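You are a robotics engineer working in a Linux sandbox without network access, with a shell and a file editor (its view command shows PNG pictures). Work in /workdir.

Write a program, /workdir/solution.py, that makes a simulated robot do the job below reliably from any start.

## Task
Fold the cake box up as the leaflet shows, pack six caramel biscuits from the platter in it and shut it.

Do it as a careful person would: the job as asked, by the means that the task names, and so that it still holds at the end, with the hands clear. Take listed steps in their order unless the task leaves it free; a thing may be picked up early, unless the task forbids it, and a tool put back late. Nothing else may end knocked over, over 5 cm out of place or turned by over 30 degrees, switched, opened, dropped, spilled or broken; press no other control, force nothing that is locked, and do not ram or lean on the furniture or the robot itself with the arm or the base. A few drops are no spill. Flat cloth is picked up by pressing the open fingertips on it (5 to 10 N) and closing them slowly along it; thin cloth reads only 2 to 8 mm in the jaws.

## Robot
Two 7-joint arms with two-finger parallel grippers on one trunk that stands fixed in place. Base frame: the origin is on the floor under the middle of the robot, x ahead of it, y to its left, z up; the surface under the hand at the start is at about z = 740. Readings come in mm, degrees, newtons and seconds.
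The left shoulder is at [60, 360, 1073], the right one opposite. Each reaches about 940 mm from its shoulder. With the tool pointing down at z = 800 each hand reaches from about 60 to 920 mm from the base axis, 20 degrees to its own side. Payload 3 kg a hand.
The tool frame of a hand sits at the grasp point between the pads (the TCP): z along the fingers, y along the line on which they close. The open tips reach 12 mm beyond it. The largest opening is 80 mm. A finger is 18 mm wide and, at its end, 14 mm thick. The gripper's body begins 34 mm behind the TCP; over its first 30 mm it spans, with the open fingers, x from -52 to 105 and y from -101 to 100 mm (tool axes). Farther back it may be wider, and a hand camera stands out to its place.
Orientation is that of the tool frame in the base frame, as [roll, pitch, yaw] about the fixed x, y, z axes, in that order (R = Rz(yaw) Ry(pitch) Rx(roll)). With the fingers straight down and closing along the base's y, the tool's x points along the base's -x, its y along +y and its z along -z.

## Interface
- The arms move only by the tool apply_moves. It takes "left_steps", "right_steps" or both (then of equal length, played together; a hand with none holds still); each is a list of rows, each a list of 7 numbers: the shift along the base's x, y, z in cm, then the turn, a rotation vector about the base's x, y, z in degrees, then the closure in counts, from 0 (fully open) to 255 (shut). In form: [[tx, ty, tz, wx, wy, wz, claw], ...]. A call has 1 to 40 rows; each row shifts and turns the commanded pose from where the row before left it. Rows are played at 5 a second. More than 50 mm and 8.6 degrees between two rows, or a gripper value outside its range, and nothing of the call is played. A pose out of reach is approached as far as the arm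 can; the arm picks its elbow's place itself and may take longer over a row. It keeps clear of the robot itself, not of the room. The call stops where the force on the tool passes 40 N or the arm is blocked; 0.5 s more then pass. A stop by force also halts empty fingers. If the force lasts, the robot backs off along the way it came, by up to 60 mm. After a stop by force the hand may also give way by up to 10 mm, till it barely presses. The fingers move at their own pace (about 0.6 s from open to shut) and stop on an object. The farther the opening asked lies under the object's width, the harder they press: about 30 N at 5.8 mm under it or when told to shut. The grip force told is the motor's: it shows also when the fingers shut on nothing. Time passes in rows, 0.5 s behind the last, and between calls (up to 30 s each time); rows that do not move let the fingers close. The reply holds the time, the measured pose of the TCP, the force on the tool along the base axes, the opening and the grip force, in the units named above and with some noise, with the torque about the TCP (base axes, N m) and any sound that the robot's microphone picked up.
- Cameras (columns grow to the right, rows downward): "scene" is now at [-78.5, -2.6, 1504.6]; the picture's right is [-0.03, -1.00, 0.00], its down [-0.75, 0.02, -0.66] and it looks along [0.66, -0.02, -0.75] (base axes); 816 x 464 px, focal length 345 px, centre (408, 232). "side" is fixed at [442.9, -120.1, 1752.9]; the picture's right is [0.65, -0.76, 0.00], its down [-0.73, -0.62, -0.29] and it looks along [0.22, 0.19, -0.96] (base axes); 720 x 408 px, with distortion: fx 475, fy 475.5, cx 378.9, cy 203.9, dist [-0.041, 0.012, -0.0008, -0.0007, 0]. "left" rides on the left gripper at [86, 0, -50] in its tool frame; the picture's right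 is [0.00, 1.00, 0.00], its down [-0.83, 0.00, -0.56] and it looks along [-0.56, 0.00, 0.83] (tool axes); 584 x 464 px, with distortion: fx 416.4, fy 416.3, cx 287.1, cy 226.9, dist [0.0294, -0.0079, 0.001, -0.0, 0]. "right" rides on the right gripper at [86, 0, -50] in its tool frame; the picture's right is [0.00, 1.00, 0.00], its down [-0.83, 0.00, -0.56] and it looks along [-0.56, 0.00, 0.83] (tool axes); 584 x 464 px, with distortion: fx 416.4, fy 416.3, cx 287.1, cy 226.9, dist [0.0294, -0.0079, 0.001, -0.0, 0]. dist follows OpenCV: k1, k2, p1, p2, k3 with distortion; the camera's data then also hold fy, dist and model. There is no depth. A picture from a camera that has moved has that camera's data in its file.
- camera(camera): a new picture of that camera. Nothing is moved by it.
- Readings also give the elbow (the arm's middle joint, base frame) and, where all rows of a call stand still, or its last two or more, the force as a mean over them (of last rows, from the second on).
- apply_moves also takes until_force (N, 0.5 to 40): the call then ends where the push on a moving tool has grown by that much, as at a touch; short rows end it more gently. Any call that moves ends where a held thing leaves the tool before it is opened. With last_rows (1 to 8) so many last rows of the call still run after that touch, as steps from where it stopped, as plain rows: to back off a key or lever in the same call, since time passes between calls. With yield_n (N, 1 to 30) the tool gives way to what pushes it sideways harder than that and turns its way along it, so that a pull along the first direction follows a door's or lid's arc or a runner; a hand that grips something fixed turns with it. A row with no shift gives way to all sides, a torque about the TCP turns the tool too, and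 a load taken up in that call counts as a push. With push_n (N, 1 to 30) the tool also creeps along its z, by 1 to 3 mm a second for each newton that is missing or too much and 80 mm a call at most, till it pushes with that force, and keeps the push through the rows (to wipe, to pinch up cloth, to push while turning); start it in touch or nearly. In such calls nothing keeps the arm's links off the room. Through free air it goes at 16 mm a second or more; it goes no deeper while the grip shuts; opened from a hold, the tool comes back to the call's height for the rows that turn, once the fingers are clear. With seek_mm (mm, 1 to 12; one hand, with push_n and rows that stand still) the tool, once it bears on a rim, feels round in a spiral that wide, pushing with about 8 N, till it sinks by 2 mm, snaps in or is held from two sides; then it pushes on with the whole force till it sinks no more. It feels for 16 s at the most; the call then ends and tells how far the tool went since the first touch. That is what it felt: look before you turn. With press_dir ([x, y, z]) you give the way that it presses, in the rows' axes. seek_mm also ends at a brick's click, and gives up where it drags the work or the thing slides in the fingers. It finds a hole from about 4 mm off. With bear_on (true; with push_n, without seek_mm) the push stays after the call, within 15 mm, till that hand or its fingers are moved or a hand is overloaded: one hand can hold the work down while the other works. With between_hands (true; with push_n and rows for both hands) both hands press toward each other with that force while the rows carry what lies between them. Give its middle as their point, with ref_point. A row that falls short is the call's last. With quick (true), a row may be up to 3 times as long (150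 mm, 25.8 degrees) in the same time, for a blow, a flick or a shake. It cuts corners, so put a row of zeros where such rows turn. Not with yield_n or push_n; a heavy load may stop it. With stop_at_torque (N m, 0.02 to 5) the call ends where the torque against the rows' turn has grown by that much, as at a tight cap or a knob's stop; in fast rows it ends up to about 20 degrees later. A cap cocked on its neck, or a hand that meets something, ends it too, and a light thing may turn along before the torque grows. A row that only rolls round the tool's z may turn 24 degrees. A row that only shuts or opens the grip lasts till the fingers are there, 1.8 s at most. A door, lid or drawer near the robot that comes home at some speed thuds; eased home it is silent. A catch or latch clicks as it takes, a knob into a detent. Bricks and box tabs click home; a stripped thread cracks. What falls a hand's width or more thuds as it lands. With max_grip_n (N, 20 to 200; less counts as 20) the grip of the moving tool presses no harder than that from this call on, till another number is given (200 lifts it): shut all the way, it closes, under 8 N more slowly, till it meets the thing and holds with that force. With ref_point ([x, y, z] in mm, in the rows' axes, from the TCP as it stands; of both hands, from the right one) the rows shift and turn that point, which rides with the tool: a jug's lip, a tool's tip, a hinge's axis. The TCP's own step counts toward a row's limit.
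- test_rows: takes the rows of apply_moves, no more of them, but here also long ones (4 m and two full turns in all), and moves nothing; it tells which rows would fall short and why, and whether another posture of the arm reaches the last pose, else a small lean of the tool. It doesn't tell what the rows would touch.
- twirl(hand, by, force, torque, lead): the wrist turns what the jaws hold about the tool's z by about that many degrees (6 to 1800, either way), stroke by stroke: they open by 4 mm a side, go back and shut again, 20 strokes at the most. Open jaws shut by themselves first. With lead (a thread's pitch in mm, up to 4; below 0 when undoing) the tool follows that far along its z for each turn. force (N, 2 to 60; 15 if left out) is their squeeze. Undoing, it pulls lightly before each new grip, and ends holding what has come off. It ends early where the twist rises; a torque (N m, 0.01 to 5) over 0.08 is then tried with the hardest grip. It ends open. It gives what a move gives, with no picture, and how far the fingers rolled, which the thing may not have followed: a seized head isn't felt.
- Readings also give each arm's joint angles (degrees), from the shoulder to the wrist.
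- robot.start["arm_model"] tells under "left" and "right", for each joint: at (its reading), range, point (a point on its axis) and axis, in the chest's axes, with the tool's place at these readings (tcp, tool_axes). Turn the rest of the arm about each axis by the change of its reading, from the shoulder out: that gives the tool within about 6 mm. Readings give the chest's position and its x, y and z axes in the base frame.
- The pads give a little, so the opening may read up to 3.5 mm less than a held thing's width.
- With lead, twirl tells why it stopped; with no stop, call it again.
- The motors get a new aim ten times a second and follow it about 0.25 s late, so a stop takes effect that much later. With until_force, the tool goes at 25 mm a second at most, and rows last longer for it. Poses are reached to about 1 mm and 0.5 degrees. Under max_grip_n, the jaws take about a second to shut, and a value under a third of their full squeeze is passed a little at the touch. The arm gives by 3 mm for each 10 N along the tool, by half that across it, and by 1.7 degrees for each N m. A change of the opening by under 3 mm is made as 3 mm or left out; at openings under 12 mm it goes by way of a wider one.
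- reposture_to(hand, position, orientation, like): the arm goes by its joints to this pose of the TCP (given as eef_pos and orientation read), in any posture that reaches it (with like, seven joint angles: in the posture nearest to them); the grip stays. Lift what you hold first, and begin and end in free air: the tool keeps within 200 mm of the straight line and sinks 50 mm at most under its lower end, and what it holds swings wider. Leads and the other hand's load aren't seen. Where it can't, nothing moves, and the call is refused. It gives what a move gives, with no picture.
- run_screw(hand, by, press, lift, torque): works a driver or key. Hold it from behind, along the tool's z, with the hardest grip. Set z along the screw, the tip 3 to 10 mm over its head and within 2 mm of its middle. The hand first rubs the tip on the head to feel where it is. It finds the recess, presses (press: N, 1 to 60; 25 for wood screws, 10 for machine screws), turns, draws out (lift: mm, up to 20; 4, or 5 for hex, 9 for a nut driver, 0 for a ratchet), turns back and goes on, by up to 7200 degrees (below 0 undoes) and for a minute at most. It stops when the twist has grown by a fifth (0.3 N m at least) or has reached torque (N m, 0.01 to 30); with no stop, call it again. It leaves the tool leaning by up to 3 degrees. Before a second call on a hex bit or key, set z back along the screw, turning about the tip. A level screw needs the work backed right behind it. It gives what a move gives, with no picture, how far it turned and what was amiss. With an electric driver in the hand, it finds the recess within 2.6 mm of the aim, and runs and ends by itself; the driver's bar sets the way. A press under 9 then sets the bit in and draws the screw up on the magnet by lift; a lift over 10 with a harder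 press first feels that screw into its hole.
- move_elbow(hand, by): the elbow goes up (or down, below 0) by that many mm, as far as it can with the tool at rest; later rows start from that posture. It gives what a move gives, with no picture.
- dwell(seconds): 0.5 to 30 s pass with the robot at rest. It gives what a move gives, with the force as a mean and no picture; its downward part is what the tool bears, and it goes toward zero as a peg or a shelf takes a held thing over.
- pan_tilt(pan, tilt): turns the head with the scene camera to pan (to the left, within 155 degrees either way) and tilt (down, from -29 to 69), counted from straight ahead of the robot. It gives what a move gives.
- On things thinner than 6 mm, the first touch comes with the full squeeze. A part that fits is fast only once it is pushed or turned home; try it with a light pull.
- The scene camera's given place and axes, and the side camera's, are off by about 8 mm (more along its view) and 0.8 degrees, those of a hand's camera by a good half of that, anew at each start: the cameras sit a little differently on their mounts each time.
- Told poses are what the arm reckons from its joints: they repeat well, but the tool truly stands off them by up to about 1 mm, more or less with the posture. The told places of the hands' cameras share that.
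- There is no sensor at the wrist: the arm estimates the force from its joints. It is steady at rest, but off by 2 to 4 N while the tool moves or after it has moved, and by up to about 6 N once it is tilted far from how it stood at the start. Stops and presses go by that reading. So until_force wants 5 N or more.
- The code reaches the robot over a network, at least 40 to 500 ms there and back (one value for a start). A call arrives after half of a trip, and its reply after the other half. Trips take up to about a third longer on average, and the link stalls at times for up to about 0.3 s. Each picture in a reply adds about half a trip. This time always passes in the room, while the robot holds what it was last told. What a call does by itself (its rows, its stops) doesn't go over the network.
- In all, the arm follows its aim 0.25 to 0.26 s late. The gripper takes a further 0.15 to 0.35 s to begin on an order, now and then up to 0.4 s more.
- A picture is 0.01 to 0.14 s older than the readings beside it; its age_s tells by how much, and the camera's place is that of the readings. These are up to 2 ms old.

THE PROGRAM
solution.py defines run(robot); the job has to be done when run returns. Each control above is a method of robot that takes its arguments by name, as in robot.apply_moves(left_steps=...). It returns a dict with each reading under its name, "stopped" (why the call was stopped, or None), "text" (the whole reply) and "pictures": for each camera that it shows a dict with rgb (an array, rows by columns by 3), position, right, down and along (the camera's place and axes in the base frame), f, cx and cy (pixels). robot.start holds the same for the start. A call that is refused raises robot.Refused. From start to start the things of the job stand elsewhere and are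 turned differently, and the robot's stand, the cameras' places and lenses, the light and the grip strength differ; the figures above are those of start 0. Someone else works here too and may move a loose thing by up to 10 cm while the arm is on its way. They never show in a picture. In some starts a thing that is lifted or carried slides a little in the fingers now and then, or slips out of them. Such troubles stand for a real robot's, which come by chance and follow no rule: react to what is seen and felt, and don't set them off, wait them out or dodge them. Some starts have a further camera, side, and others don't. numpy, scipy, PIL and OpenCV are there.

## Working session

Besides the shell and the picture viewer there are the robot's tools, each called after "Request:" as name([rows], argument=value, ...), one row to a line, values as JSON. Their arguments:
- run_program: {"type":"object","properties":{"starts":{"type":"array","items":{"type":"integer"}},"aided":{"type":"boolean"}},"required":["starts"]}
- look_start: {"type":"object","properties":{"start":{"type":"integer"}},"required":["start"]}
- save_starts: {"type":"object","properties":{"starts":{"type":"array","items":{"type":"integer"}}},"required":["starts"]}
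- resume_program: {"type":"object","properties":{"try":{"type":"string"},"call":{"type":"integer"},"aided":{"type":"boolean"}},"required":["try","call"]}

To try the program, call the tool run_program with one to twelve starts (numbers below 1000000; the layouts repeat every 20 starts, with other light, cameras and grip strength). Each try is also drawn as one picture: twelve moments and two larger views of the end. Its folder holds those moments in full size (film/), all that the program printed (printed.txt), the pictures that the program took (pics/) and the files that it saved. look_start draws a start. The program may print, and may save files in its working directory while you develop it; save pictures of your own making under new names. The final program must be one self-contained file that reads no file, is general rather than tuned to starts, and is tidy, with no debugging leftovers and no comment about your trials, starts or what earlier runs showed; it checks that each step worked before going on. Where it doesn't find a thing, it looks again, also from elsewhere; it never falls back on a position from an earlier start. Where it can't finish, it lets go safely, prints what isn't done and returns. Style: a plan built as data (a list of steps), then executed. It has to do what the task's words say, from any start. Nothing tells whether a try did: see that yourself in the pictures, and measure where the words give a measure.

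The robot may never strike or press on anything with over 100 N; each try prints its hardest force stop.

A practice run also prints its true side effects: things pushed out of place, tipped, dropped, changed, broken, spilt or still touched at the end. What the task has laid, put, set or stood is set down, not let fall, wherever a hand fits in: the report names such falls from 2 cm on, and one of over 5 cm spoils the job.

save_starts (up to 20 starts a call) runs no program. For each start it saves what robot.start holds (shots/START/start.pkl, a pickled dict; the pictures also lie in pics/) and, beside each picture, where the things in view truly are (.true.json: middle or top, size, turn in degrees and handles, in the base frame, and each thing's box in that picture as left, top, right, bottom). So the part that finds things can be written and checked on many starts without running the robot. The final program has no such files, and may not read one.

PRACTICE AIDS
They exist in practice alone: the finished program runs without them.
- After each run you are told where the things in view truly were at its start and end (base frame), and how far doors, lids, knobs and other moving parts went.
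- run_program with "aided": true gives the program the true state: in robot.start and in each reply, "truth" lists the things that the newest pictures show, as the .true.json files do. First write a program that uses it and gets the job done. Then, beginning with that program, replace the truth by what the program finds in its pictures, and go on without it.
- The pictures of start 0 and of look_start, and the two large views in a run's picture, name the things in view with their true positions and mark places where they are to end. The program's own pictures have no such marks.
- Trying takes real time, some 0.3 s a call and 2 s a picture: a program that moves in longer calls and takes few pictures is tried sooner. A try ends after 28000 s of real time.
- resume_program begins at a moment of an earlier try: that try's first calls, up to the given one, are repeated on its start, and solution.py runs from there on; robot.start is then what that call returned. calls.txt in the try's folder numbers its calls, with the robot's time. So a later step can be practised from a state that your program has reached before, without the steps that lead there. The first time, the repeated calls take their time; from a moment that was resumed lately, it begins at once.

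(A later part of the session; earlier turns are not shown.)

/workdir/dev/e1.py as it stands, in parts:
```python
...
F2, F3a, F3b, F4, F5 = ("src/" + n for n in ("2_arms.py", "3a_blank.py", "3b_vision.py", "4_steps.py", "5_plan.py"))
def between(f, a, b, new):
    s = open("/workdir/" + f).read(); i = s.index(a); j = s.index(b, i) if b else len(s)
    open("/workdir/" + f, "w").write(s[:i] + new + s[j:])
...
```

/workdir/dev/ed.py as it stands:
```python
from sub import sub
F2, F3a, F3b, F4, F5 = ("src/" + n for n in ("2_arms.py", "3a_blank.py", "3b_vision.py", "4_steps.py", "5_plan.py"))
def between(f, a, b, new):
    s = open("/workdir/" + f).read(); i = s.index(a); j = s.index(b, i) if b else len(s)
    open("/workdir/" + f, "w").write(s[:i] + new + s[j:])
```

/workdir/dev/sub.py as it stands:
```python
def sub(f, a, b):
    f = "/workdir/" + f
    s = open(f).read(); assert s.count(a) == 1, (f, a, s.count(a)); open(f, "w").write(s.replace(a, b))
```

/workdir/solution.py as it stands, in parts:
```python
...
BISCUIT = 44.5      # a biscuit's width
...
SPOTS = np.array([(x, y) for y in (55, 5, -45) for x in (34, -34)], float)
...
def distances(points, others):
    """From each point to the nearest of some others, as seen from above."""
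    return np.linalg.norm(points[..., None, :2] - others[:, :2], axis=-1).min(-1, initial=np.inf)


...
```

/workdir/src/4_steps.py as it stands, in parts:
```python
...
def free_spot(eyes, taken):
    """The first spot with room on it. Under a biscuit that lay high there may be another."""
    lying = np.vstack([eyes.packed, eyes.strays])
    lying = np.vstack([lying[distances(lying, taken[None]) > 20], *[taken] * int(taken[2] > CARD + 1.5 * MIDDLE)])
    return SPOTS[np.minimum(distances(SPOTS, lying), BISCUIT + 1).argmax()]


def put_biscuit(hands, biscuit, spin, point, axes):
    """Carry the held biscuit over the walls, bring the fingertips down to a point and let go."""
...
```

```bash
cd /workdir; cat src/3a_blank.py src/3b_vision.py
```

```text
# --------------------------------------------------------------------------
# The blank
# --------------------------------------------------------------------------

CARD = 3.0          # thickness
HINGE = CARD / 2    # height of the creases while the blank lies flat
SIDE = 89.4         # X of the side walls' creases
WALL = 94.6         # Y of the front and back walls' creases
HEIGHT = 51.0       # of the lid's crease once the back wall stands
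LID = 177.4         # the lid's length
LID_SIDE = 84.5     # X of the wings' creases
LID_END = 321.5     # Y of the tuck flap's crease in the flat blank

# A panel is convex. It points `out` from its parent, and its crease lies `crease` mm out that way.
Panel = namedtuple("Panel", "parent out crease outline")


def cut_panels():
    def strip(half, first, last, last_half=None):
        return vec((-half, first), (half, first), (last_half or half, last), (-(last_half or half), last))

    panels = {
        "base": Panel(None, EY, 0, strip(SIDE, -WALL, WALL)),
        "front wall": Panel("base", -EY, WALL, strip(90, -WALL, -143.4)),
        "wall top": Panel("front wall", -EY, 143.4, strip(86, -143.4, -150.4)),
        "inner wall": Panel("wall top", -EY, 150.4, strip(86, -150.4, -196.9, 83)),
        "back wall": Panel("base", EY, WALL, strip(88.5, WALL, LID_END - LID)),
        "lid": Panel("back wall", EY, LID_END - LID, strip(85.5, LID_END - LID, LID_END)),
        "tuck flap": Panel("lid", EY, LID_END, strip(79.3, LID_END, 361.9, 67.9)),
    }
    wall = vec((SIDE, -91), (137.3, -91), (137.3, 91), (SIDE, 91))
    wing = vec((LID_SIDE, 149.5), (98, 154.5), (108, 165), (117, 178.5), (124.8, 194), (124.8, 299.2), (LID_SIDE, 314.6))
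    for side, name in ((NEAR, "near"), (FAR, "far")):
        panels[name + " side"] = Panel("base", side * EX, SIDE, wall * (side, 1))
        panels[name + " wing"] = Panel("lid", side * EX, LID_SIDE, wing * (side, 1))
        panels[name + " tab"] = Panel("inner wall", -EY, 196.9, strip(17, -196.9, -199.8) + (side * 49, 0))
        for end, ear, tip in ((FRONT, " front ear", 150.9), (BACK, " back ear", 146.6)):
            outline = vec((91.5, 91), (135.5, 91), (135.5, tip - 20), (125.5, tip), (91.5, tip))
            panels[name + ear] = Panel(name + " side", end * EY, 91, outline * (side, end))
    return panels


def survey_panels(panels, spacing=6.0):
    """The planes that bound each panel, and points on its rim (panel, place, way along, way out)."""
    faces, rim = [], []
    for index, panel in enumerate(panels.values()):
        corners = np.column_stack([panel.outline, np.full(len(panel.outline), HINGE)])
        planes = [(*EZ, CARD), (*-EZ, 0)]
        for first, last in zip(corners, np.roll(corners, -1, 0)):
            along, count = unit(last - first), max(1, round(np.linalg.norm(last - first) / spacing))
            out = np.cross(along, EZ) * np.sign(np.cross(along, EZ) @ (first - corners.mean(0)))
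            planes.append((*out, out @ first))
            rim += [(index, *(first + (last - first) * (step + 0.5) / count), *along, *out) for step in range(count)]
        faces.append((planes * 2)[:9])
    return np.array(faces), np.array(rim)


class Box:
    """The panels of the box, at some place and with their creases at some angles."""

    PANELS = cut_panels()
    NAMES = list(PANELS)
    CREASES = [name for name in NAMES[1:] if not name.endswith("tab")]
    faces, rim = survey_panels(PANELS)
    owners = rim[:, 0].astype(int)
    hinges = np.array([panel.out * panel.crease + HINGE * EZ for panel in PANELS.values()])
    axles = np.array([np.cross(panel.out, EZ) for panel in PANELS.values()])

    def __init__(self, place, folds):
        self.place, self.folds = Place(*place), dict(folds)
        self.axes = turn(self.axles * vec(*(folds.get(name, 0) for name in self.NAMES))[:, None])
        self.origins = self.hinges - np.einsum("pij,pj->pi", self.axes, self.hinges)
        self.axes[0], self.origins[0] = self.place.axes, self.place.origin
        for index, name in enumerate(self.NAMES[1:], 1):
            parent = self.NAMES.index(self.PANELS[name].parent)
            self.origins[index] = self.origins[parent] + self.axes[parent] @ self.origins[index]
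            self.axes[index] = self.axes[parent] @ self.axes[index]
        self.points = self.origins[self.owners] + self.turned(self.rim[:, 1:4])

    @property
    def gape(self):
        return 180 - self.folds["back wall"] - self.folds["lid"]

    def turned(self, vectors):
        return np.einsum("nij,nj->ni", self.axes[self.owners], vectors)

    def depth(self, eye, points):
        """How far beyond each point its ray from the eye first meets the card (inf if never)."""
        normals = np.einsum("pij,pkj->pki", self.axes, self.faces[..., :3])
        room = self.faces[..., 3] - np.einsum("pki,pi->pk", normals, eye - self.origins)
        closing = (normals @ unit(points - eye).T + 1e-9).astype(np.float32)
        length = room[..., None].astype(np.float32) / closing
        enter, leave = np.where(closing < 0, length, 0).max(1), np.where(closing > 0, length, np.inf).min(1)
        return np.where(enter < leave, enter, np.inf).min(0) - np.linalg.norm(points - eye, axis=1)

    def edges(self, eye):
        """The panels' rims as the eye sees them: points, outward ways, and the gap to what lies behind."""
        out = unit(np.cross(self.turned(self.rim[:, 4:7]), self.points - eye))
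        out *= np.sign((out * self.turned(self.rim[:, 7:])).sum(1))[:, None]
        normals = self.axes[self.owners, :, 2]
        points = self.points + normals * (CARD / 2 * np.sign((normals * out).sum(1)))[:, None]
        return points, out, np.minimum(self.depth(eye, points + 0.7 * out), self.depth(eye, points + 4 * out))


# --------------------------------------------------------------------------
# The biscuits
# --------------------------------------------------------------------------

PLATTER = 8.0       # height of the platter's top
BISCUIT = 44.5      # a biscuit's width
MIDDLE = 10.0       # height of its middle
RIM = 7.0           # the rims of its two halves lie this far over and under the middle
SPOTS = np.array([(x, y) for y in (55, 5, -45) for x in (34, -34)], float)
CIRCLE = np.array([(cos(angle), sin(angle), 0) for angle in range(0, 360, 10)])

Biscuit = namedtuple("Biscuit", "middle tilt")      # the tilt is a level rotation vector


def sag(tilts):
    """How much lower a biscuit reaches for being tilted."""
    angles = np.radians(np.linalg.norm(tilts, axis=-1))
    return 20 * np.sin(angles) + RIM * (np.cos(angles) - 1)


def distances(points, others):
    """From each point to the nearest of some others, as seen from above."""
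    return np.linalg.norm(points[..., None, :2] - others[:, :2], axis=-1).min(-1, initial=np.inf)


def beyond_walls(points):
    """How far points lie beyond the inner faces of the tray's walls; negative inside it."""
    return (np.abs(points[..., :2]) - (SIDE - CARD / 2, WALL - 3 * CARD)).max(-1)


# --------------------------------------------------------------------------
# Seeing
# --------------------------------------------------------------------------

CAMERAS = (*HANDS, "scene")


class Shot:
    """A picture. Its layers are looked up at points of the room, and are NaN where it shows nothing."""

    def __init__(self, picture, camera, opening=None, blue=None):
        self.camera = camera
        self.told_eye = vec(*picture["position"])
        self.told_axes = np.column_stack([picture[name] for name in ("right", "down", "along")])
        self.focal, self.centre = vec(picture["f"], picture.get("fy", picture["f"])), vec(picture["cx"], picture["cy"])
        self.lens = picture.get("dist", np.zeros(5))
        self.mount(np.zeros(6))
        logs = np.log(cv2.GaussianBlur(np.asarray(picture["rgb"], np.float32), (0, 0), 0.8) + 5)
        if opening is not None:
            rows, columns = np.indices(logs.shape[:2])
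            logs[(rows > self.centre[1] + 112) & (np.abs(columns - self.centre[0]) > 2.1 * opening - 18)] = np.nan
        warmth = logs[..., 0] - logs[..., 2]
        self.blue = np.nanpercentile(warmth, 4) if blue is None else blue
        self.light, self.warmth = logs[..., :2].mean(2), warmth - self.blue      # warmth: 0 on the table, 0.8 on card
        self.pale = self.light + 2 * np.minimum(self.warmth, 0.4)    # a biscuit outshines card, platter and table
        self.card = np.clip((self.warmth - 0.65) / 0.15, -1, 1)

    def mount(self, error):
        """Allow for the camera's sitting off its told place, by a shift and a turn in its own axes."""
        self.eye, self.axes = self.told_eye + self.told_axes @ error[:3], self.told_axes @ turn(error[3:])

    def pixel_size(self, points):
        return np.abs((points - self.eye) @ self.axes[:, 2]) / self.focal[0]

    def pixels(self, points):
        x, y, z = np.moveaxis((points - self.eye) @ self.axes, -1, 0)
        x, y = (np.clip(value / np.maximum(z, 1), -2, 2) for value in (x, y))
        (k1, k2, p1, p2, k3), r2 = self.lens, x * x + y * y
        gain = 1 + r2 * (k1 + r2 * (k2 + r2 * k3)) + 2 * (p1 * y + p2 * x)
        return np.stack([x * gain + p2 * r2, y * gain + p1 * r2], -1) * self.focal + self.centre

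    def look(self, layer, points):
        columns, rows = np.moveaxis(self.pixels(points), -1, 0)
        return map_coordinates(layer, [rows, columns], order=1, cval=np.nan)

    def across(self, layer, points, out, offsets):
        """A layer's profiles across edges, at offsets given in pixels."""
        steps = out * self.pixel_size(points)[:, None]
        return self.look(layer, points[:, None] + steps[:, None] * np.asarray(offsets, float)[:, None])


def table_grid(centre, half, step, height=0.0):
    span = np.arange(-half, half + 0.01, step)
    return vec(*centre[:2], TABLE + height) + span[:, None, None] * EX + span[None, :, None] * EY


def search_box(shots, box, reach, yaws):
    """The box's likeliest place within reach: card inside its outline, and none outside."""
    step, half = 5.0, 450
    plans = [np.nan_to_num(shot.look(shot.card, table_grid(box.place, half + reach, step))).astype(np.float32)
             for shot in shots]
    best = (-np.inf, None)
    for yaw in box.place.yaw + yaws:
        score, turned = 0, Box(box.place._replace(yaw=yaw), box.folds)
        for shot, plan in zip(shots, plans):
            points, out, gap = turned.edges(shot.eye)
            stencil = np.zeros((round(2 * half / step) + 1,) * 2, np.float32)
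            for offset in (-14, -6, 6, 14):
                rays = (points + offset * out)[np.isinf(gap)] - shot.eye
                cells = shot.eye + rays * (TABLE - shot.eye[2]) / np.minimum(rays[:, 2:], -1) - box.place.origin
                cells = np.round((cells[:, :2] + half) / step).astype(int)
                np.add.at(stencil, tuple(cells[((cells >= 0) & (cells < len(stencil))).all(1)].T), -np.sign(offset))
            score = score + cv2.matchTemplate(plan, stencil, cv2.TM_CCORR)
        if score.max() > best[0]:
            x, y = step * vec(*np.unravel_index(score.argmax(), score.shape)) - reach + box.place[:2]
            best = (score.max(), Box((x, y, yaw), box.folds))
    return best[1]


def match_outline(shot, box, reach):
    """Where the box's outline really runs: for each of its points in view, how many pixels farther out."""
    points, out, gap = box.edges(shot.eye)
    offsets = np.arange(-reach - 2, reach + 2.1, 0.5)
    profiles = shot.across(shot.warmth, points, out, offsets)
    seen = np.flatnonzero(np.isinf(gap) & np.isfinite(profiles).all(1))
    profiles = np.minimum(profiles[seen], 0.95)
    falls = (profiles[:, :-8] - profiles[:, 8:]) * (profiles[:, :-8] > 0.6)
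    peak = falls.max(1, keepdims=True, initial=0)
    near_peak = np.abs(np.arange(falls.shape[1]) - falls.argmax(1)[:, None]) <= 4
    weights = np.maximum(0, falls - 0.7 * peak) * near_peak + 1e-9
    found = np.where(peak[:, 0] > 0.15, weights @ offsets[4:-4] / weights.sum(1), np.nan)
    return seen, points[seen], out[seen], found


def fit_box(shots, box, mounts, loose=(), calibrate=False):
    """Refine the box's place, some of its folds and, on request, the cameras' mounts.

    Also tells what share of its outline was found where it belongs."""
    def unpack(values):
        if calibrate:
            mounts.update(zip(CAMERAS, values[-18:].reshape(3, 6)))
        for shot in shots:
            shot.mount(mounts[shot.camera])
        return Box(values[:3], {**box.folds, **dict(zip(loose, values[3:]))})

    def misfit(values):
        points = unpack(values).points
        return np.concatenate([((points[seen] + lift - shot.eye) @ shot.axes * planes).sum(1)
                               for shot, (seen, lift, planes) in zip(shots, matches)])

    prior = vec(*box.place, *(box.folds[name] for name in loose), *[0] * 18 * calibrate)
    spread = vec(30, 30, 10, *[5] * len(loose), *[6, 6, 6, 0.6, 0.6, 0.6] * 3 * calibrate)
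    values = prior.copy()
    for reach in (16, 10, 5, 3):
        now, matches = unpack(values), []
        for shot in shots:
            seen, points, out, found = match_outline(shot, now, reach)
            size = shot.pixel_size(points)
            rays = unit(points + out * (found * size)[:, None] - shot.eye)
            planes = (out - rays * (rays * out).sum(1)[:, None]) / size[:, None] @ shot.axes
            matches.append([part[np.isfinite(found)] for part in (seen, points - now.points[seen], planes)])
        errors = misfit(values)
        slopes = np.column_stack([(misfit(values + 0.01 * nudge) - errors) / 0.01 for nudge in np.eye(len(values))])
        change = np.zeros(len(values))
        for _ in range(6):
            weights = 0.25 / (1 + ((errors + slopes @ change) / (reach / 3)) ** 2)
            change = -np.linalg.solve(slopes.T * weights @ slopes + np.diag(spread ** -2),
                                      slopes.T * weights @ errors + (values - prior) / spread ** 2)
        values = values + change
    box = unpack(values)
    found = np.concatenate([match_outline(shot, box, 4)[3] for shot in shots])
    return box, (np.abs(found) < 2).sum() / max(len(found), 60)


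def support(shots, box):
    """How well the pictures bear out the edges that the box would show."""
    total = 0.0
    for shot in shots:
        points, out, gap = box.edges(shot.eye)
        shown = gap > 5
        inside, outside = shot.across(shot.card, points[shown], out[shown], (-4, 3)).T
        contrast = np.ptp(shot.across(shot.light, points[shown], out[shown], (-3, -1.5, 0, 1.5)), axis=1)
        edge = np.where(np.isinf(gap[shown]), (1 - outside) / 2, np.minimum(1, contrast / 0.3))
        total += np.where(inside > -0.5, edge - 0.5, -1)[np.isfinite(inside + outside + contrast)].sum()
    return total


def scan_fold(shots, box, name):
    """The box with one crease at another angle, if the pictures clearly bear that out better."""
    others = [Box(box.place, {**box.folds, name: angle}) for angle in np.arange(0, 121, 2.0)]
    return max([box, *others], key=lambda other: support(shots, other) + 6 * (other is box))


def rim_contrast(inner, outer):
    return np.nan_to_num(np.clip((inner - outer) / 0.3, -1, 1))


def creamy(warmths):
    return (np.abs(warmths - 0.7) < 0.35).mean(0)


def find_discs(shot, centre, reach, bottom, least=0.75):
    """The middles of what looks like biscuits that lie flat at some height, the clearest first."""
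    step, margin = 1.5, 21
    grid = table_grid(centre, reach + margin * step, step, bottom + MIDDLE + RIM)
    pale, warmth, size = shot.look(shot.pale, grid), shot.look(shot.warmth, grid), len(grid) - 2 * margin

    def ring(layer, radius):
        corners = margin + np.round(radius / step * CIRCLE).astype(int)
        return np.array([layer[row:row + size, column:column + size] for row, column, _ in corners])

    score = cv2.GaussianBlur(rim_contrast(ring(pale, 19), ring(pale, 25)).mean(0) * creamy(ring(warmth, 12)), (0, 0), 1)
    peaks = (score == cv2.dilate(score, np.ones((35, 35)))) & (score > least)
    return grid[margin:-margin, margin:-margin][peaks][np.argsort(-score[peaks])] - RIM * EZ


def find_streaks(shot, centre, reach):
    """The middles of broad streaks of caramel, such as a biscuit shows that is seen edge on."""
    grid = table_grid(centre, reach, 1.5, CARD + MIDDLE)
    warmth = np.nan_to_num(shot.look(shot.warmth, grid))
    streaks, count = label((white_tophat(warmth, 9) > 0.3) & (warmth > 1.1))
    return [points.mean(0) for points in (grid[streaks == index + 1] for index in range(count)) if len(points) > 45]


def judge_biscuits(shot, poses, slack):
    """How well a picture shows biscuits (middle and tilt): the rims of both halves, and the caramel between them."""
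    axes, ray = turn(poses[:, 3:] @ (EX, EY)), unit(poses[:, :3] - shot.eye)
    out, up = np.einsum("nij,kj->kni", axes, CIRCLE), axes[..., 2]
    up = -up * np.sign((up * ray).sum(-1, keepdims=True))
    across = unit(up * (out * ray).sum(-1, keepdims=True) - out * (up * ray).sum(-1, keepdims=True))
    ring, flank = poses[:, :3] + 19.6 * out + 2.5 * across, np.clip(-4 * (out * ray).sum(-1) - 0.6, 0, 1)
    upper, lower = (rim_contrast(*(shot.look(shot.pale, ring + height * up + by * across) for by in (-slack, slack)))
                    for height in (RIM, -RIM))
    caramel = np.clip(np.nan_to_num(shot.look(shot.warmth, ring + 2.5 * up) - 1) / 0.3, 0, 1)
    top = creamy(shot.look(shot.warmth, poses[:, :3] + RIM * up + 12 * out))
    sunk = np.maximum(0, TABLE + 0.5 + MIDDLE + sag(poses[:, 3:]) - poses[:, 2])
    side = (flank * (lower + 2 * caramel - 1.2)).sum(0) / np.maximum(flank.sum(0), 8)
    return (upper.mean(0) + 0.3 * side) * top - sunk / 20 - sag(poses[:, 3:]) / 300


def fit_biscuit(shot, guess):
    """The biscuit about there, however it is tilted, and how well the picture bears it out."""
    tilts = [(0, 0)] + [tilt * way[:2] for tilt in (25, 50, 78) for way in CIRCLE[::3]]
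    points, ray = table_grid(guess, 12, 3, guess[2] - TABLE).reshape(-1, 3), unit(guess - shot.eye)
    poses = np.array([[(*point, *tilt) for point in points + sag(tilt) * ray / ray[2]] for tilt in tilts])
    moves = np.array(list(itertools.product((0, -1, 1), repeat=5)), float) @ block_diag([EX, EY, 3 * ray], 4 * np.eye(2))
    for rivals, stride, slack in [(6, 2, 2.5)] * 2 + [(3, 1, 1.5)] * 3 + [(1, 0.5, 0.9)] * 4 + [(1, 0.25, 0.5)] * 4 + [(1, 0, 0.5)]:
        scores = judge_biscuits(shot, poses.reshape(-1, 5), max(slack, 1.5 * shot.pixel_size(guess))).reshape(len(poses), -1)
        best = np.argsort(-scores.max(1))[:rivals]
        poses = poses[best, scores[best].argmax(1), None] + stride * moves
    pose = poses[0, 0]
    return Biscuit(pose[:3], pose[3:] @ (EX, EY)), judge_biscuits(shot, pose[None], 2)[0]


def find_biscuits(shot, centre, reach, least=0.85):
    """The biscuits near a place, also those that stand, lean or lie on each other. The best may score as low as `least`."""
    guesses = [guess for bottom in (5, 20) for guess in find_discs(shot, centre, reach, bottom, 0.35)]
    fits = [fit_biscuit(shot, guess) for guess in guesses + find_streaks(shot, centre, reach)]
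    found = []
    for biscuit, score in sorted(fits, key=lambda fit: -fit[1]):
        if score > (0.85 if found else least) and all(math.dist(biscuit.middle, other.middle) > 18 for other in found):
            found.append(biscuit)
    return found


def find_table_edge(shots):
    """A frame on the line where the blue top begins, ahead of the robot; its X points across the table."""
    xs, ys, found = np.arange(280, 540, 0.5), np.arange(-400, 800, 10.0), []
    for shot in shots:
        warmth = shot.look(shot.warmth, TABLE * EZ + xs[:, None] * EX + ys[:, None, None] * EY)
        falls = np.nan_to_num((warmth[:, :-8] - warmth[:, 8:]) * (warmth[:, 8:] < 0.2))
        found += [(xs[row.argmax() + 4], y) for row, y in zip(falls, ys) if row.max() > 0.2]
    x, y = np.reshape(found, (-1, 2)).T
    lines = [np.abs(x - x0 - slope * (y - y0)) < 2 for x0, y0 in found for slope in np.linspace(-0.1, 0.1, 41)]
    on_line = max(lines, key=np.sum, default=[])
    if np.sum(on_line) < 25:
        raise Trouble("the table's edge was not found")
    slope, offset = np.polyfit(y[on_line], x[on_line], 1)
    return Place(offset, 0.0, -bearing((1, slope)))


class Eyes:
    """Keeps track of the table's edge, the box and the biscuits."""

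    def __init__(self, robot, hands):
        self.robot, self.hands = robot, hands
        self.mounts = {camera: np.zeros(6) for camera in CAMERAS}
        self.blues = {}
        self.table = self.box = None
        self.views = []
        self.filled = np.zeros((0, 3))      # the spots on which biscuits have been set down
        self.packed = np.zeros((0, 3))      # the biscuits seen on those
        self.strays = np.zeros((0, 3))      # other biscuits seen in the tray
        self.mislaid = False                # one has been taken, but not set down

    def shot(self, camera, close_up=False):
        """A new picture. A close-up may show no table, so it keeps the colours of the one before."""
        picture = self.robot.camera(camera=camera)["pictures"][camera]
        opening = self.hands.width(camera) if camera in HANDS else None
        shot = Shot(picture, camera, opening, self.blues[camera] if close_up else None)
        shot.mount(self.mounts[camera])
        self.blues[camera] = shot.blue
        return shot

    def settle_on(self, box):
        self.box, self.hands.frame = box, box.place

    def seek(self):
        """Look for the box all over the table, with the arms out of the way."""
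        folds = self.box.folds if self.box else dict.fromkeys(Box.NAMES, 0.0)
        self.hands.park()
        for pan in (None, 0, 25, -25):
            if pan is not None:
                self.hands.call("pan_tilt", pan=pan, tilt=45)
            shots = [self.shot("scene")]
            box = search_box(shots, Box((600, 100, 0), folds), 400, np.arange(-180, 180, 4.0))
            box, share = fit_box(shots, box, self.mounts)
            if share > 0.45:
                self.settle_on(box)
                return shots[0]
        raise Trouble("the box was not found")

    def face_box(self):
        """Pictures of the box from the left and from the right."""
        place = self.hands.frame
        centre = place.world((0, ramp(abs(place.yaw), [30, 90], [60, 170]), 220))
        self.hands.pose_both({hand: Pose(centre + 205 * side * EY, aim(-90 * side), 80.0) for hand, side in OUTWARD.items()})
        return [self.shot(hand) for hand in HANDS]

    def calibrate(self):
        """Find the flat blank and the table's edge, and from several views how the cameras really sit."""
        shots = [self.seek()]
        middle = vec(420, self.box.place.world((0, 75, 0))[1], TABLE + 230)
        self.hands.pose_both({hand: Pose(middle + 175 * side * EY, aim(0), 80.0) for hand, side in OUTWARD.items()})
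        shots += [self.shot(hand) for hand in HANDS] + self.face_box()
        box = search_box(shots[1:], self.box, 60, np.arange(-6, 7, 2.0))
        box, share = fit_box(shots, box, self.mounts, calibrate=True)
        if share < 0.8:
            self.mounts = {camera: np.zeros(6) for camera in CAMERAS}
            raise Trouble("the views of the blank do not agree")
        self.table = find_table_edge(shots[1:])
        self.settle_on(box)

    def survey(self, expected=(), watched=()):
        """Measure the box anew. Some creases are expected at new angles; the watched ones may be at any."""
        shots = self.face_box()
        box = search_box(shots, Box(self.hands.frame, {**self.box.folds, **dict(expected)}), 120, np.arange(-21, 22, 3.0))
        for names in (watched, Box.CREASES):
            box = fit_box(shots, box, self.mounts)[0]
            for name in names:
                box = scan_fold(shots, box, name)
            box, share = fit_box(shots, box, self.mounts, [name for name in Box.CREASES if box.folds[name] or name == "back wall"])
            if share > 0.8:
                break
        if share < 0.55:
            raise Trouble("the box is not where it was left")
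        self.settle_on(box)
        found = box.place.local(find_discs(shots[1], box.place, 110, CARD))
        on_spot = distances(found, self.filled) < 7
        self.views, self.packed, self.strays = shots, found[on_spot], found[~on_spot & (beyond_walls(found) < 0)]

    def confirm(self, cameras):
        """See that nobody has moved the box while the hands were on their way."""
        shots = [self.shot(camera, close_up=True) for camera in cameras]
        other = fit_box(shots, search_box(shots, self.box, 120, np.arange(-21, 22, 3.0)), self.mounts)[0]
        moved = np.abs(other.points - self.box.points).max() > 8
        if moved and support(shots, other) > support(shots, self.box) + 15:
            self.hands.frame = other.place
            raise Trouble("the box has been moved")

    def unpacked(self, shots, centre, reach):
        """The middles of the biscuits in some pictures, but for those that are known to be packed."""
        place, middles = self.box.place, []
        for shot in shots:
            for biscuit in find_biscuits(shot, centre, reach):
                off_ray = np.cross(place.world(self.packed) - shot.eye, unit(biscuit.middle - shot.eye))
                if (np.linalg.norm(off_ray, axis=1) > 12).all():
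                    middles.append(biscuit.middle)
        return place.local(np.reshape(middles, (-1, 3)))

    def on_table(self):
        found = self.box.place.local(find_discs(self.shot("scene"), (self.table.x + 250, -150), 400, PLATTER))
        return found[beyond_walls(found) > 0]

    def looks_for_biscuits(self):
        """Ever more thorough looks for biscuits that are still to be packed; those astray in the tray go first."""
        place = self.box.place
        if self.mislaid:
            self.mislaid = False
            yield self.unpacked(self.views, place, 130)
        yield self.strays
        yield self.on_table()
        yield self.unpacked(self.views, place, 200)
        for y, spin in itertools.product((-120, -300, -480), (0, 90)):
            over = vec(self.table.x + 150, y, TABLE + 240)
            self.hands.fly("right", place.local_pose(Pose(over, aim(spin), 80.0)))
            yield self.unpacked([self.shot("right")], over + 100 * turn(spin * EZ) @ EX, 240)
            yield self.on_table()

    def next_biscuit(self):
        for found in self.looks_for_biscuits():
            if len(found):
                return Biscuit(min(found, key=lambda middle: math.hypot(*middle[:2]) - 5 * middle[2]), np.zeros(3))
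        raise Trouble("no further biscuit was found")

    def biscuit_below(self, guess):
        """From the right hand's camera: the topmost biscuit about there, and the middles of its neighbours."""
        place, shot = self.box.place, self.shot("right", close_up=True)
        found = find_biscuits(shot, place.world(guess), 48, 0.7)
        found = [Biscuit(place.local(middle), tilt @ place.axes) for middle, tilt in found]
        found = [other for other in found if (np.linalg.norm(self.packed - other.middle, axis=1) > 15).all()]
        if not found:
            raise Trouble("the biscuit is not where it was seen")
        biscuit = min(found, key=lambda other: math.dist(other.middle[:2], guess[:2]) - 3.5 * other.middle[2])
        others = place.local(find_discs(shot, place.world(guess), 110, CARD if beyond_walls(guess) < 0 else PLATTER, 0.55))
        others = np.vstack([others, self.packed])
        return biscuit, others[distances(others, biscuit.middle[None]) > 25]
```

```bash
cd /workdir; cat dev/shim.py; cat dev/B; cat dev/P; cat dev/x1.py; cat dev/build.py; dev/P 072 200 | tail -50
```

```text
# ---------------- dev shim: logging only
import builtins, pickle, time, traceback
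def print(*a):
    with open("log.txt", "a") as f: builtins.print(*a, file=f)
np.set_printoptions(precision=1, suppress=True, linewidth=200)
NAMES = {"left side": "near side", "right side": "far side", "left front ear": "near front ear", "right front ear": "far front ear",
         "left back ear": "near back ear", "right back ear": "far back ear", "front wall": "front wall", "wall top": "wall top", "inner wall": "inner wall",
         "back wall": "back wall", "lid": "lid", "lid flap": "tuck flap", "left lid wing": "near wing", "right lid wing": "far wing"}
ABBR = {n: "".join(w[0] for w in n.split()) for n in NAMES.values()}; ABBR["front wall"] = "FW"
_call = Hands.call
VERBOSE, SHOTS, LABEL, T0 = [False], [], [""], time.time()
def _logged(self, control, **arguments):
    try: _call(self, control, **arguments)
    finally:
        r = self.readings
        extra = [l[:110] for l in r["text"].split("\n") if l.strip() and not l.startswith(("stops so far", "time", "left_", "right_", "chest", "head", "left joints", "right joints"))]
        F = max(np.linalg.norm(self.force(h)) for h in HANDS)
        if extra or VERBOSE[0] or F > 33:
            s = f"   [{r['time']:.0f}] {control[:5]}"
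            for h in HANDS:
                if h + "_steps" in arguments or arguments.get("hand") == h:
                    p = self.frame.local_pose(self.measured(h, 0))
                    s += f" {h[0].upper()}{(p.point + 12 * p.axes[:, 2]).round(0)} F{(self.force(h) @ self.frame.axes).round()} w{self.width(h):.1f}"
            print(s, extra or "")
Hands.call = _logged
class Spy:
    def __init__(self, robot): self.robot, self.hands = robot, None
    def __getattr__(self, name): return getattr(self.robot, name)
    def camera(self, camera):
        r = self.robot.camera(camera=camera)
        SHOTS.append((LABEL[0], camera, r["pictures"][camera], r.get("truth"), {k: v for k, v in self.hands.readings.items() if k not in ("pictures", "truth", "text")}))
        return r
def told(n):
    place, folds = None, {}
    for rec in SHOTS[-n:]:
        for t in rec[3] or []:
            name = t["name"].replace("cake box ", "")
            if name in NAMES and "now" in t: folds[NAMES[name]] = t["now"]
            if name == "cake box": place = vec(*t["centre"][:2], t["yaw"])
    return place, folds
SHARE = [0]
_fit = fit_box
def fit_box(*a, **k):
    out = _fit(*a, **k); SHARE[0] = out[1]; return out
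def tell(eyes, tag, n):
    place, folds = told(n); box = eyes.box
    print(f" {tag} [{eyes.hands.readings['time']:.0f}] #{len(SHOTS) - n}", vec(*box.place), "" if place is None else f"err{(vec(*box.place) - place).round(0) + 0}", f"{SHARE[0]:.2f}",
          " ".join(f"{ABBR[k]}{box.folds[k]:.0f}" + (f"/{folds[k]:.0f}" if k in folds and abs(folds[k] - box.folds[k]) > 2 else "") for k in Box.CREASES if abs(box.folds[k]) > 1.5 or abs(folds.get(k, 0)) > 2),
          eyes.packed[:, :2].round().astype(int).tolist() if len(eyes.packed) else "", f"strays {eyes.strays[:, :2].round()}" if len(eyes.strays) else "")
_survey, _calibrate, _carry_out, _init, _run = Eyes.survey, Eyes.calibrate, Job.carry_out, Eyes.__init__, run
def survey(self, *a, **k):
    try: _survey(self, *a, **k)
    finally: tell(self, "survey", 2)
def calibrate(self):
    _calibrate(self); tell(self, "calibrate", 5); print("   table", vec(*self.table), {k: v.round(2).tolist() for k, v in self.mounts.items()})
def carry_out(self, step):
    LABEL[0] = step.label; print("==", step.label, f"(real {time.time() - T0:.0f} s)"); _carry_out(self, step)
def init(self, robot, hands):
    spy = Spy(robot); spy.hands = hands; _init(self, spy, hands)
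Eyes.survey, Eyes.calibrate, Job.carry_out, Eyes.__init__ = survey, calibrate, carry_out, init
_below, _next = Eyes.biscuit_below, Eyes.next_biscuit
def true_biscuits(place): return [(place.local(vec(*t["centre"])), min(t["tilt"], 180 - t["tilt"])) for t in SHOTS[-1][3] or [] if "biscuit" in t["name"]]
def below(self, guess):
    t0 = time.process_time(); b, others = _below(self, guess); T = true_biscuits(self.box.place); s = ""
    if T: c, t = min(T, key=lambda e: np.linalg.norm(e[0] - b.middle)); s = f"err{b.middle - c} true tilt {t}"
    print(f" survey below #{len(SHOTS) - 1} spin {bearing(self.hands.here('right').axes[:, 0] * -1):.0f}", b.middle, b.tilt[:2].round(), len(others), s, f"{time.process_time() - t0:.1f}s"); return b, others
def nxt(self):
    t0 = time.process_time(); b = _next(self); print(" survey next", b.middle, f"{time.process_time() - t0:.1f}s"); return b
Eyes.biscuit_below, Eyes.next_biscuit = below, nxt
def save():
    for rec in SHOTS: rec[2]["rgb"] = np.asarray(rec[2]["rgb"], np.uint8)
    pickle.dump(SHOTS, open("shots.pkl", "wb"))
def run(robot):
    try: _run(robot)
    except Exception: print(traceback.format_exc())
    finally: save()
_grip = best_grip
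def best_grip(*a):
    s = _grip(*a); print(" survey grip", s); return s
#!/bin/bash
# brief log: only lines that are not routine
for d in /workdir/runs/${1}_*; do echo "### $d"; awk '/^==/{lab=$0; next} /^ survey|^ calibrate|^   table/{next} /heard: click/ && !/stopped/{next} {if(lab!=""){print lab; lab=""}; print}' $d/log.txt | cut -c1-${2:-230}; done
#!/bin/bash
# pack log
sed -E 's/ FW9[0-9].*fbe[0-9/]+//; s/ err\[[^]]*\] [01]\.[0-9]+//; s/ +/ /g; s/survey (below|next)/\1/' /workdir/runs/${1}*/log.txt | awk '/^ survey/{n=gsub(/\], \[/,"|"); sub(/ \[\[.*\]\] /, " packed " n+1 " ")} {print}' | cut -c1-${2:-200}
def run(robot):
  try:
    job = restore(robot); hands, eyes = job.hands, job.eyes
    step = [s for s in PLAN if s.packed == 6][0]
    hands.back_off(); eyes.survey()
    job.carry_out(step)
    for k, (x, y, moving) in enumerate(DROPS):
        LABEL[0] = f"drop {k}"
        eyes.packed = eyes.packed[distances(eyes.packed, SPOTS[5:]) > 20]; eyes.filled = eyes.filled[distances(eyes.filled, SPOTS[5:]) > 20]
        for _ in range(3):
            try: b, spin = take_biscuit(job, Biscuit(vec(*SPOTS[5], 13), np.zeros(3))); break
            except Trouble as t: print("TROUBLE", t); hands.back_off()
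        try:
            PINCH = hands.here('right').opening; print("   grip", hands.width("right"), hands.readings["right_gripper_force"])
            hands.go(pace=20, laden=True, right=[at((*b.middle[:2], HOVER), aim(spin), PINCH)] * 2 + [at((x, y - 120 * moving, HOVER), aim(90), PINCH)])
            if moving:
                hands.go(pace=30, right=[at((x, y - 60, HOVER), aim(90), PINCH), at((x, y - 30, HOVER), aim(90), 54), at((x, y + 60, HOVER), aim(90), 54)])
            else: hands.jaws("right", 54)
        except Trouble as t: print("TROUBLE", t)
        hands.wait(1); eyes.mislaid = True
        job.recover(step)
        eyes.shot("scene")
        print("#### release", k, x, y, moving, "lies", [(q.round().tolist(), t) for q, t in true_biscuits(eyes.box.place) if distances(q, SPOTS[:5]) > 6 or q[2] > 16])
        job.carry_out(step)
  except Exception: print(traceback.format_exc())
  finally: save()
DROPS = ((-34, -66, 0), (0, -60, 0), (-34, -72, 0), (-34, -24, 0), (30, -40, 0), (0, 30, 0), (-34, -45, 0), (-70, -60, 0), (0, -88, 0))
#!/usr/bin/env python3
"""build.py [extra files...] : src/*.py + extras -> solution.py"""
import glob, sys
text = "".join(open(f).read() for f in sorted(glob.glob("/workdir/src/*.py")))
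text += "".join(open(f).read() + "\n" for f in sys.argv[1:])
open("/workdir/solution.py", "w").write(text.rstrip() + "\n")
 survey grip 90.0
 [1379] apply R[ -3. -63. 24.] F[-0. -2. -1.] w56.2 ['stopped in row 21 (right hand): the force on the tool changed by as much as was asked; the commanded pose now ']
pack biscuit 6: a move was stopped: stopped in row 21 (right hand): the force on the tool changed by as much as was asked; the commanded pose now lies on the row's line, as far along as the tool got
 survey [1397] #24 [493.2 173.9 15. ] packed 4 
 next [ -5.1 -62.6 20.9] 9.8s
 below #27 spin 0 [ -4.3 -62.3 20.5] [ -2. -32.] 5 err[ 0. -0.4 -1.5] true tilt 31 0.5s
 survey grip 90.0
 [1422] apply R[ -4. -62. 24.] F[ 0. -1. -1.] w56.2 ['stopped in row 20 (right hand): the force on the tool changed by as much as was asked; the commanded pose now ']
pack biscuit 6: a move was stopped: stopped in row 20 (right hand): the force on the tool changed by as much as was asked; the commanded pose now lies on the row's line, as far along as the tool got
 survey [1441] #28 [493.1 174. 14.9] packed 4 
 next [ 34. -32.7 19.3] 9.1s
 below #31 spin -0 [ -4.7 -61.3 19.9] [ -9. -14.] 6 err[-0.4 0.7 -2.1] true tilt 31 0.9s
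 below #32 spin -0 [ -4.4 -62.1 20.6] [ -3. -31.] 5 err[-0.1 -0.1 -1.4] true tilt 31 0.4s
 survey grip 90.0
 [1467] apply R[ -3. -62. 24.] F[ 1. 1. -0.] w56.2 ['stopped in row 20 (right hand): the force on the tool changed by as much as was asked; the commanded pose now ']
pack biscuit 6: a move was stopped: stopped in row 20 (right hand): the force on the tool changed by as much as was asked; the commanded pose now lies on the row's line, as far along as the tool got
 survey [1486] #33 [493.2 174. 15. ] packed 4 
 next [ -6.1 -63.6 20.4] 11.0s
 below #36 spin 0 [ -4.6 -61.9 21. ] [ 1. -31.] 5 err[-0.2 0.1 -1. ] true tilt 31 0.8s
 survey grip 67.5
 [1525] apply R[ 34. -46. 35.] F[ 0. -0. -0.] w44.3 ['stopped in row 6 (right hand): the force on the tool changed by as much as was asked; the commanded pose now l']
pack biscuit 6: a move was stopped: stopped in row 6 (right hand): the force on the tool changed by as much as was asked; the commanded pose now lies on the row's line, as far along as the tool got
 [1526] apply R[ 34. -46. 35.] F[-0. -0. -1.] w44.3 ['stopped in row 3 (right hand): the force on the tool changed by as much as was asked; the commanded pose now l']
while backing off: a move was stopped: stopped in row 3 (right hand): the force on the tool changed by as much as was asked; the commanded pose now lies on the row's line, as far along as the tool got
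 survey [1547] #37 [494.8 169.8 14.2] packed 3 
 next [ 34.1 -39.1 29.4] 9.2s
 below #39 spin 0 [ 34.5 -41.8 31.1] [-1. -3.] 4 err[ 1.6 0.4 -1.9] true tilt 0 1.2s
 survey grip 60.0
 [1582] apply R[34. 5. 25.] F[ 1. 1. -2.] w43.9 ['stopped in row 8 (right hand): the force on the tool changed by as much as was asked; the commanded pose now l']
pack biscuit 6: a move was stopped: stopped in row 8 (right hand): the force on the tool changed by as much as was asked; the commanded pose now lies on the row's line, as far along as the tool got
 [1584] apply R[34. 5. 24.] F[ 1. 1. -1.] w43.9 ['stopped in row 3 (right hand): the force on the tool changed by as much as was asked; the commanded pose now l']
while backing off: a move was stopped: stopped in row 3 (right hand): the force on the tool changed by as much as was asked; the commanded pose now lies on the row's line, as far along as the tool got
 survey [1604] #40 [494.7 169.5 14.1] packed 3 
 next [36.3 10. 27.7] 8.1s
 below #42 spin -0 [36.1 4.8 30.3] [-1. -4.] 5 err[ 1.8 0.6 -2.7] true tilt 0 1.2s
 below #43 spin -0 [36.1 5.1 30.2] [ 1. -4.] 5 err[ 1.8 0.9 -2.8] true tilt 0 1.5s
 survey grip 52.5
 [1642] apply R[34. 55. 24.] F[ 1. -1. 1.] w44.6 ['stopped in row 7 (right hand): the force on the tool changed by as much as was asked; the commanded pose now l']
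pack biscuit 6: a move was stopped: stopped in row 7 (right hand): the force on the tool changed by as much as was asked; the commanded pose now lies on the row's line, as far along as the tool got
Traceback (most recent call last):
 File "solution.py", line 1570, in run
 job.carry_out(step)
 ~~~~~~~~~~~~~^^^^^^
 File "solution.py", line 1510, in carry_out
 LABEL[0] = step.label; print("==", step.label, f"(real {time.time() - T0:.0f} s)"); _carry_out(self, step)
 ~~~~~~~~~~^^^^^^^^^^^^
 File "solution.py", line 1441, in carry_out
 raise Trouble(f"{TRIES} tries to {step.label} failed")
<run_path>.Trouble: 6 tries to pack biscuit 6 failed
```

```bash
cd /workdir/dev; cp ed.py e1.py; cat >> e1.py <<'EOF'
between(F4, "def free_spot(", "def put_biscuit(", '''def free_spot(eyes, taken):
    """The first spot with room on it. Those filled before come last: the taken biscuit may have hidden another."""
    lying = np.vstack([eyes.packed, eyes.strays])
    room = np.minimum(distances(SPOTS, lying[distances(lying, taken[None]) > 20]), BISCUIT + 1)
    doubt = (distances(SPOTS, eyes.filled) < 1) * (20 - distances(SPOTS, taken[None]) / 20)
    return SPOTS[(room - doubt).argmax()]


''')
sub(F4, "- 6 * repeats", "- 15 * repeats")
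sub(F5, "TRIES = 6", "TRIES = 7")
EOF
python3 e1.py; cd ..; grep -n -A9 "^def free_spot" src/4_steps.py; sed -i 's/^DROPS = .*/DROPS = ((0, -60, 0), (-34, -72, 0), (-34, -24, 0), (30, -40, 0), (0, 30, 0), (-34, -45, 0), (-70, -60, 0), (0, -88, 0))/' dev/x1.py; python3 dev/build.py dev/shim.py dev/x0.py dev/x1.py; python3 -m py_compile solution.py; cat dev/x0.py | cut -c1-300
```

```text
321:def free_spot(eyes, taken):
322-    """The first spot with room on it. Those filled before come last: the taken biscuit may have hidden another."""
323-    lying = np.vstack([eyes.packed, eyes.strays])
324-    room = np.minimum(distances(SPOTS, lying[distances(lying, taken[None]) > 20]), BISCUIT + 1)
325-    doubt = (distances(SPOTS, eyes.filled) < 1) * (20 - distances(SPOTS, taken[None]) / 20)
326-    return SPOTS[(room - doubt).argmax()]
327-
328-
329-def put_biscuit(hands, biscuit, spin, point, axes):
330-    """Carry the held biscuit over the walls, bring the fingertips down to a point and let go."""
def restore(robot):
    job = Job(robot); eyes = job.eyes
    eyes.table = Place(*[402.6, 0.0, -0.1])
    eyes.mounts.update({k: vec(*v) for k, v in {'left': [-1.55, -1.41, 0.56, -0.51, -0.1, 0.09], 'right': [-3.88, -2.83, 7.05, -0.26, -0.15, 0.06], 'scene': [0.79, 9.18, -6.58, -0.08, 0.04, -0.34]}.items()})
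    folds = dict.fromkeys(Box.NAMES, 0.0); back = {v: k for k, v in ABBR.items()}
    folds.update({back[a]: float(b) for a, b in [('FW', '90'), ('wt', '80'), ('iw', '99'), ('tf', '52'), ('ns', '91'), ('nw', '92'), ('nfe', '88'), ('nbe', '89'), ('fs', '91'), ('fw', '95'), ('ffe', '88'), ('fbe', '90')]})
    eyes.settle_on(Box([493.0, 174.1, 14.9], folds))
    eyes.packed = np.pad(np.reshape([[-36, 7], [32, 56], [-35, 57], [32, 6], [32, -42]], (-1, 2)).astype(float), ((0, 0), (0, 1)), constant_values=13)
    eyes.filled = eyes.packed.copy()
    for cam in CAMERAS: eyes.blues[cam] = eyes.shot("scene").blue
    return job
```

```bash
cd /workdir; sed -i 's/(distances(SPOTS, eyes.filled) < 1)/(distances(SPOTS, eyes.filled) < 7)/' src/4_steps.py; python3 dev/build.py dev/shim.py dev/x0.py dev/x1.py; python3 -m py_compile solution.py
```

```text
(no output)
```

Request:
resume_program(try="048_start8", call=594, aided=true)

```text
start 8: the program ran to its end; ended at 2105 s after 441 calls; force stops 0; side effects: caramel cake was dropped, not set down; caramel biscuit was let fall 5 cm into its place; picture: runs/073_start8/film.png
truly, at the start (base frame, mm): cake box middle [544.0, 237.0, 741.0], turned -3.0 degrees; caramel biscuit middle [475.0, -65.0, 758.0], turned -110.0 degrees; cake box inside top [544.0, 239.0, 743.0], turned -3.0 degrees; caramel biscuit middle [619.0, -161.0, 758.0], turned 10.0 degrees; caramel biscuit middle [580.0, -94.0, 758.0], turned -70.0 degrees; caramel biscuit middle [541.0, -26.0, 758.0], turned -150.0 degrees; caramel biscuit middle [514.0, -132.0, 758.0], turned -30.0 degrees; caramel biscuit middle [553.0, -200.0, 758.0], turned 50.0 degrees; red t-shirt middle [776.0, -307.0, 772.0], its own corners (two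 of the hem, then the upper outer ends) [[758.0, -316.0, 761.0], [779.0, -322.0, 741.0], [795.0, -247.0, 741.0], [800.0, -412.0, 747.0]], the middle of its top edge [838.0, -311.0, 741.0], 19% lying open; cake box right side middle [658.0, 232.0, 741.0], turned to 0.0 degrees (shut 90.0, open 0.0); platter middle [547.0, -113.0, 744.0], turned -150.0 degrees; cake box right front ear middle [652.0, 111.0, 741.0], turned to -0.0 degrees (shut 90.0, open 0.0); cake box right back ear middle [663.0, 350.0, 741.0], turned to 0.0 degrees (shut 90.0, open 0.0); cake box leaflet middle [898.0, 194.0, 873.0], turned -93.0 degrees; cake box front wall middle [538.0, 118.0, 741.0], turned to -0.0 degrees (shut 90.0, open 0.0); cake box back wall middle [549.0, 356.0, 741.0], turned to -0.0 degrees (shut 90.0, open 0.0)
truly, at the end (base frame, mm): cake box middle [495.0, 169.0, 741.0], turned 14.0 degrees; caramel biscuit middle [513.0, 232.0, 753.0], turned 59.0 degrees; cake box inside top [495.0, 170.0, 743.0], turned 14.0 degrees; caramel biscuit middle [448.0, 215.0, 753.0], turned -21.0 degrees; caramel biscuit middle [525.0, 182.0, 753.0], turned 139.0 degrees; caramel biscuit middle [459.0, 168.0, 753.0], turned -61.0 degrees; caramel biscuit middle [538.0, 139.0, 753.0], turned 101.0 degrees; caramel biscuit middle [472.0, 117.0, 753.0], turned 131.0 degrees; cake box wall top middle [518.0, 80.0, 791.0], turned to 76.8 degrees (shut 90.0, open 0.0); cake box right lid wing middle [516.0, 418.0, 766.0], turned to 97.7 degrees (shut 90.0, open 0.0); cake box left front ear middle [459.0, 65.0, 766.0], turned to 89.6 degrees (shut 90.0, open 0.0); cake box inner wall middle [517.0, 84.0, 768.0], turned to 102.2 degrees (shut 90.0, open 0.0); cake box front wall middle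 [519.0, 77.0, 766.0], turned to 89.6 degrees (shut 90.0, open 0.0); cake box lid flap middle [412.0, 493.0, 765.0], turned to 52.4 degrees (shut 90.0, open 0.0); cake box lid middle [437.0, 395.0, 747.0], turned to -2.0 degrees (shut 90.0, open 0.0); cake box right front ear middle [576.0, 95.0, 766.0], turned to 89.6 degrees (shut 90.0, open 0.0)
truly, parts that move: cake box right side turns from 90 (shut) to 0 (open) degrees: 0 at the start, 0 to 89.9 on the way, 89.7 at the end; cake box right front ear turns from 90 (shut) to 0 (open) degrees: -0 at the start, -0 to 89.6 on the way, 89.6 at the end; cake box right back ear turns from 90 (shut) to 0 (open) degrees: 0 at the start, 0 to 87.6 on the way, 87.5 at the end; cake box front wall turns from 90 (shut) to 0 (open) degrees: -0 at the start, -0 to 89.6 on the way, 89.6 at the end; cake box back wall turns from 90 (shut) to 0 (open) degrees: -0 at the start, -0 to 3.8 on the way, 3.4 at the end; cake box wall top turns from 90 (shut) to 0 (open) degrees: 76.2 at the start, 76.2 to 76.8 on the way, 76.8 at the end; cake box inner wall turns from 90 (shut) to 0 (open) degrees: 102.7 at the start, 102.2 to 102.7 on the way, 102.2 at the end; cake box right lid wing turns from 90 (shut) to 0 (open) degrees: 97.8 at the start, 97.7 to 97.8 on the way, 97.7 at the end
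```

```bash
cd /workdir; dev/P 073 170 | grep -v "^ below\|^ survey \["
```

```text
== pack biscuit 6 (real 8 s)
 next [ 15. -280.1 18. ] 0.3s
 survey grip 0.0
 survey grip 60.0
 grip 43.9 7.7
#### release 0 0 -60 0 lies [([-4.0, -63.0, 22.0], 31)]
== pack biscuit 6 (real 64 s)
 next [ -5.5 -65.7 20.5] 8.9s
 survey grip 90.0
 [1247] apply R[ -4. -64. 24.] F[-0. 1. 1.] w55.8 ['stopped in row 20 (right hand): the force on the tool changed by as much as was asked; the commanded pose now ']
pack biscuit 6: a move was stopped: stopped in row 20 (right hand): the force on the tool changed by as much as was asked; the commanded pose now lies on the row's line, 
 next [ -5.3 -64.7 20.5] 10.5s
 survey grip 112.5
 [1290] apply R[ -3. -64. 52.] F[-0. 2. -1.] w55.8 ['stopped in row 8 (right hand): the force on the tool changed by as much as was asked; the commanded pose now l']
pack biscuit 6: a move was stopped: stopped in row 8 (right hand): the force on the tool changed by as much as was asked; the commanded pose now lies on the row's line, a
 next [ -5.3 -64.1 20.4] 10.8s
 survey grip 67.5
 survey grip 60.0
 [1372] apply R[-30. -40. 8.] F[-0. -1. -0.] w56.2 ['stopped in row 25 (right hand): the force on the tool changed by as much as was asked; the commanded pose now ']
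 grip 43.6 7.4
#### release 1 -34 -72 0 lies [([-34.0, -36.0, 22.0], 30)]
== pack biscuit 6 (real 197 s)
 next [-35.8 -41. 27.7] 8.8s
 survey grip 60.0
 [1434] apply R[-33. -36. 71.] F[ 0. 0. -2.] w44.6 ['stopped in row 4 (right hand): the held thing left the tool; the commanded pose is now the measured one']
pack biscuit 6: a move was stopped: stopped in row 4 (right hand): the held thing left the tool; the commanded pose is now the measured one
 next [-34.2 -40. 28.1] 9.7s
 survey grip 120.0
 survey grip 52.5
 grip 44.6 10.3
#### release 2 -34 -24 0 lies [([-35.0, -35.0, 22.0], 31)]
== pack biscuit 6 (real 301 s)
 next [-33.7 -19.1 32.1] 9.6s
 survey grip 67.5
 survey grip 52.5
 [1616] apply R[-35. -40. 8.] F[ 0. 0. -1.] w56.2 ['stopped in row 25 (right hand): the force on the tool changed by as much as was asked; the commanded pose now ']
 grip 44.3 9.2
#### release 3 30 -40 0 lies [([29.0, -42.0, 33.0], 0)]
== pack biscuit 6 (real 365 s)
 next [ 29.5 -38.3 28.9] 9.8s
 survey grip 67.5
 survey grip 67.5
 grip 44.6 10.4
#### release 4 0 30 0 lies [([-0.0, 30.0, 32.0], 4)]
== pack biscuit 6 (real 436 s)
 next [-4. 17.8 22.4] 8.7s
 survey grip 0.0
 survey grip 60.0
 grip 43.9 8.3
#### release 5 -34 -45 0 lies [([-35.0, -46.0, 13.0], 0)]
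== pack biscuit 6 (real 496 s)
 next [-37.8 -57.1 28.3] 9.6s
 survey grip 67.5
 survey grip 67.5
 [1901] apply R[-33. -44. 7.] F[-0. -1. -0.] w55.8 ['stopped in row 25 (right hand): the force on the tool changed by as much as was asked; the commanded pose now ']
 grip 43.9 9.5
#### release 6 -70 -60 0 lies [([-24.0, -61.0, 13.0], 0)]
== pack biscuit 6 (real 558 s)
 next [-25.4 -61.8 11.8] 9.9s
 survey grip 82.5
 survey grip 67.5
 [1995] apply R[-32. -45. 7.] F[ 0. -1. -0.] w56.2 ['stopped in row 25 (right hand): the force on the tool changed by as much as was asked; the commanded pose now ']
 grip 44.3 9.5
#### release 7 0 -88 0 lies [([-1.0, -137.0, 23.0], 90)]
== pack biscuit 6 (real 615 s)
 next [ -2.8 -135.3 23.6] 8.0s
 survey grip 82.5
 [2062] apply R[ 17. -280. 25.] F[ 3. -0. -0.] w45.4 ['stopped in row 11 (right hand): the force on the tool changed by as much as was asked; the commanded pose now ']
pack biscuit 6: the pictures do not show it done
 next [ 12.3 -265.5 18. ] 0.3s
 survey grip 0.0
```

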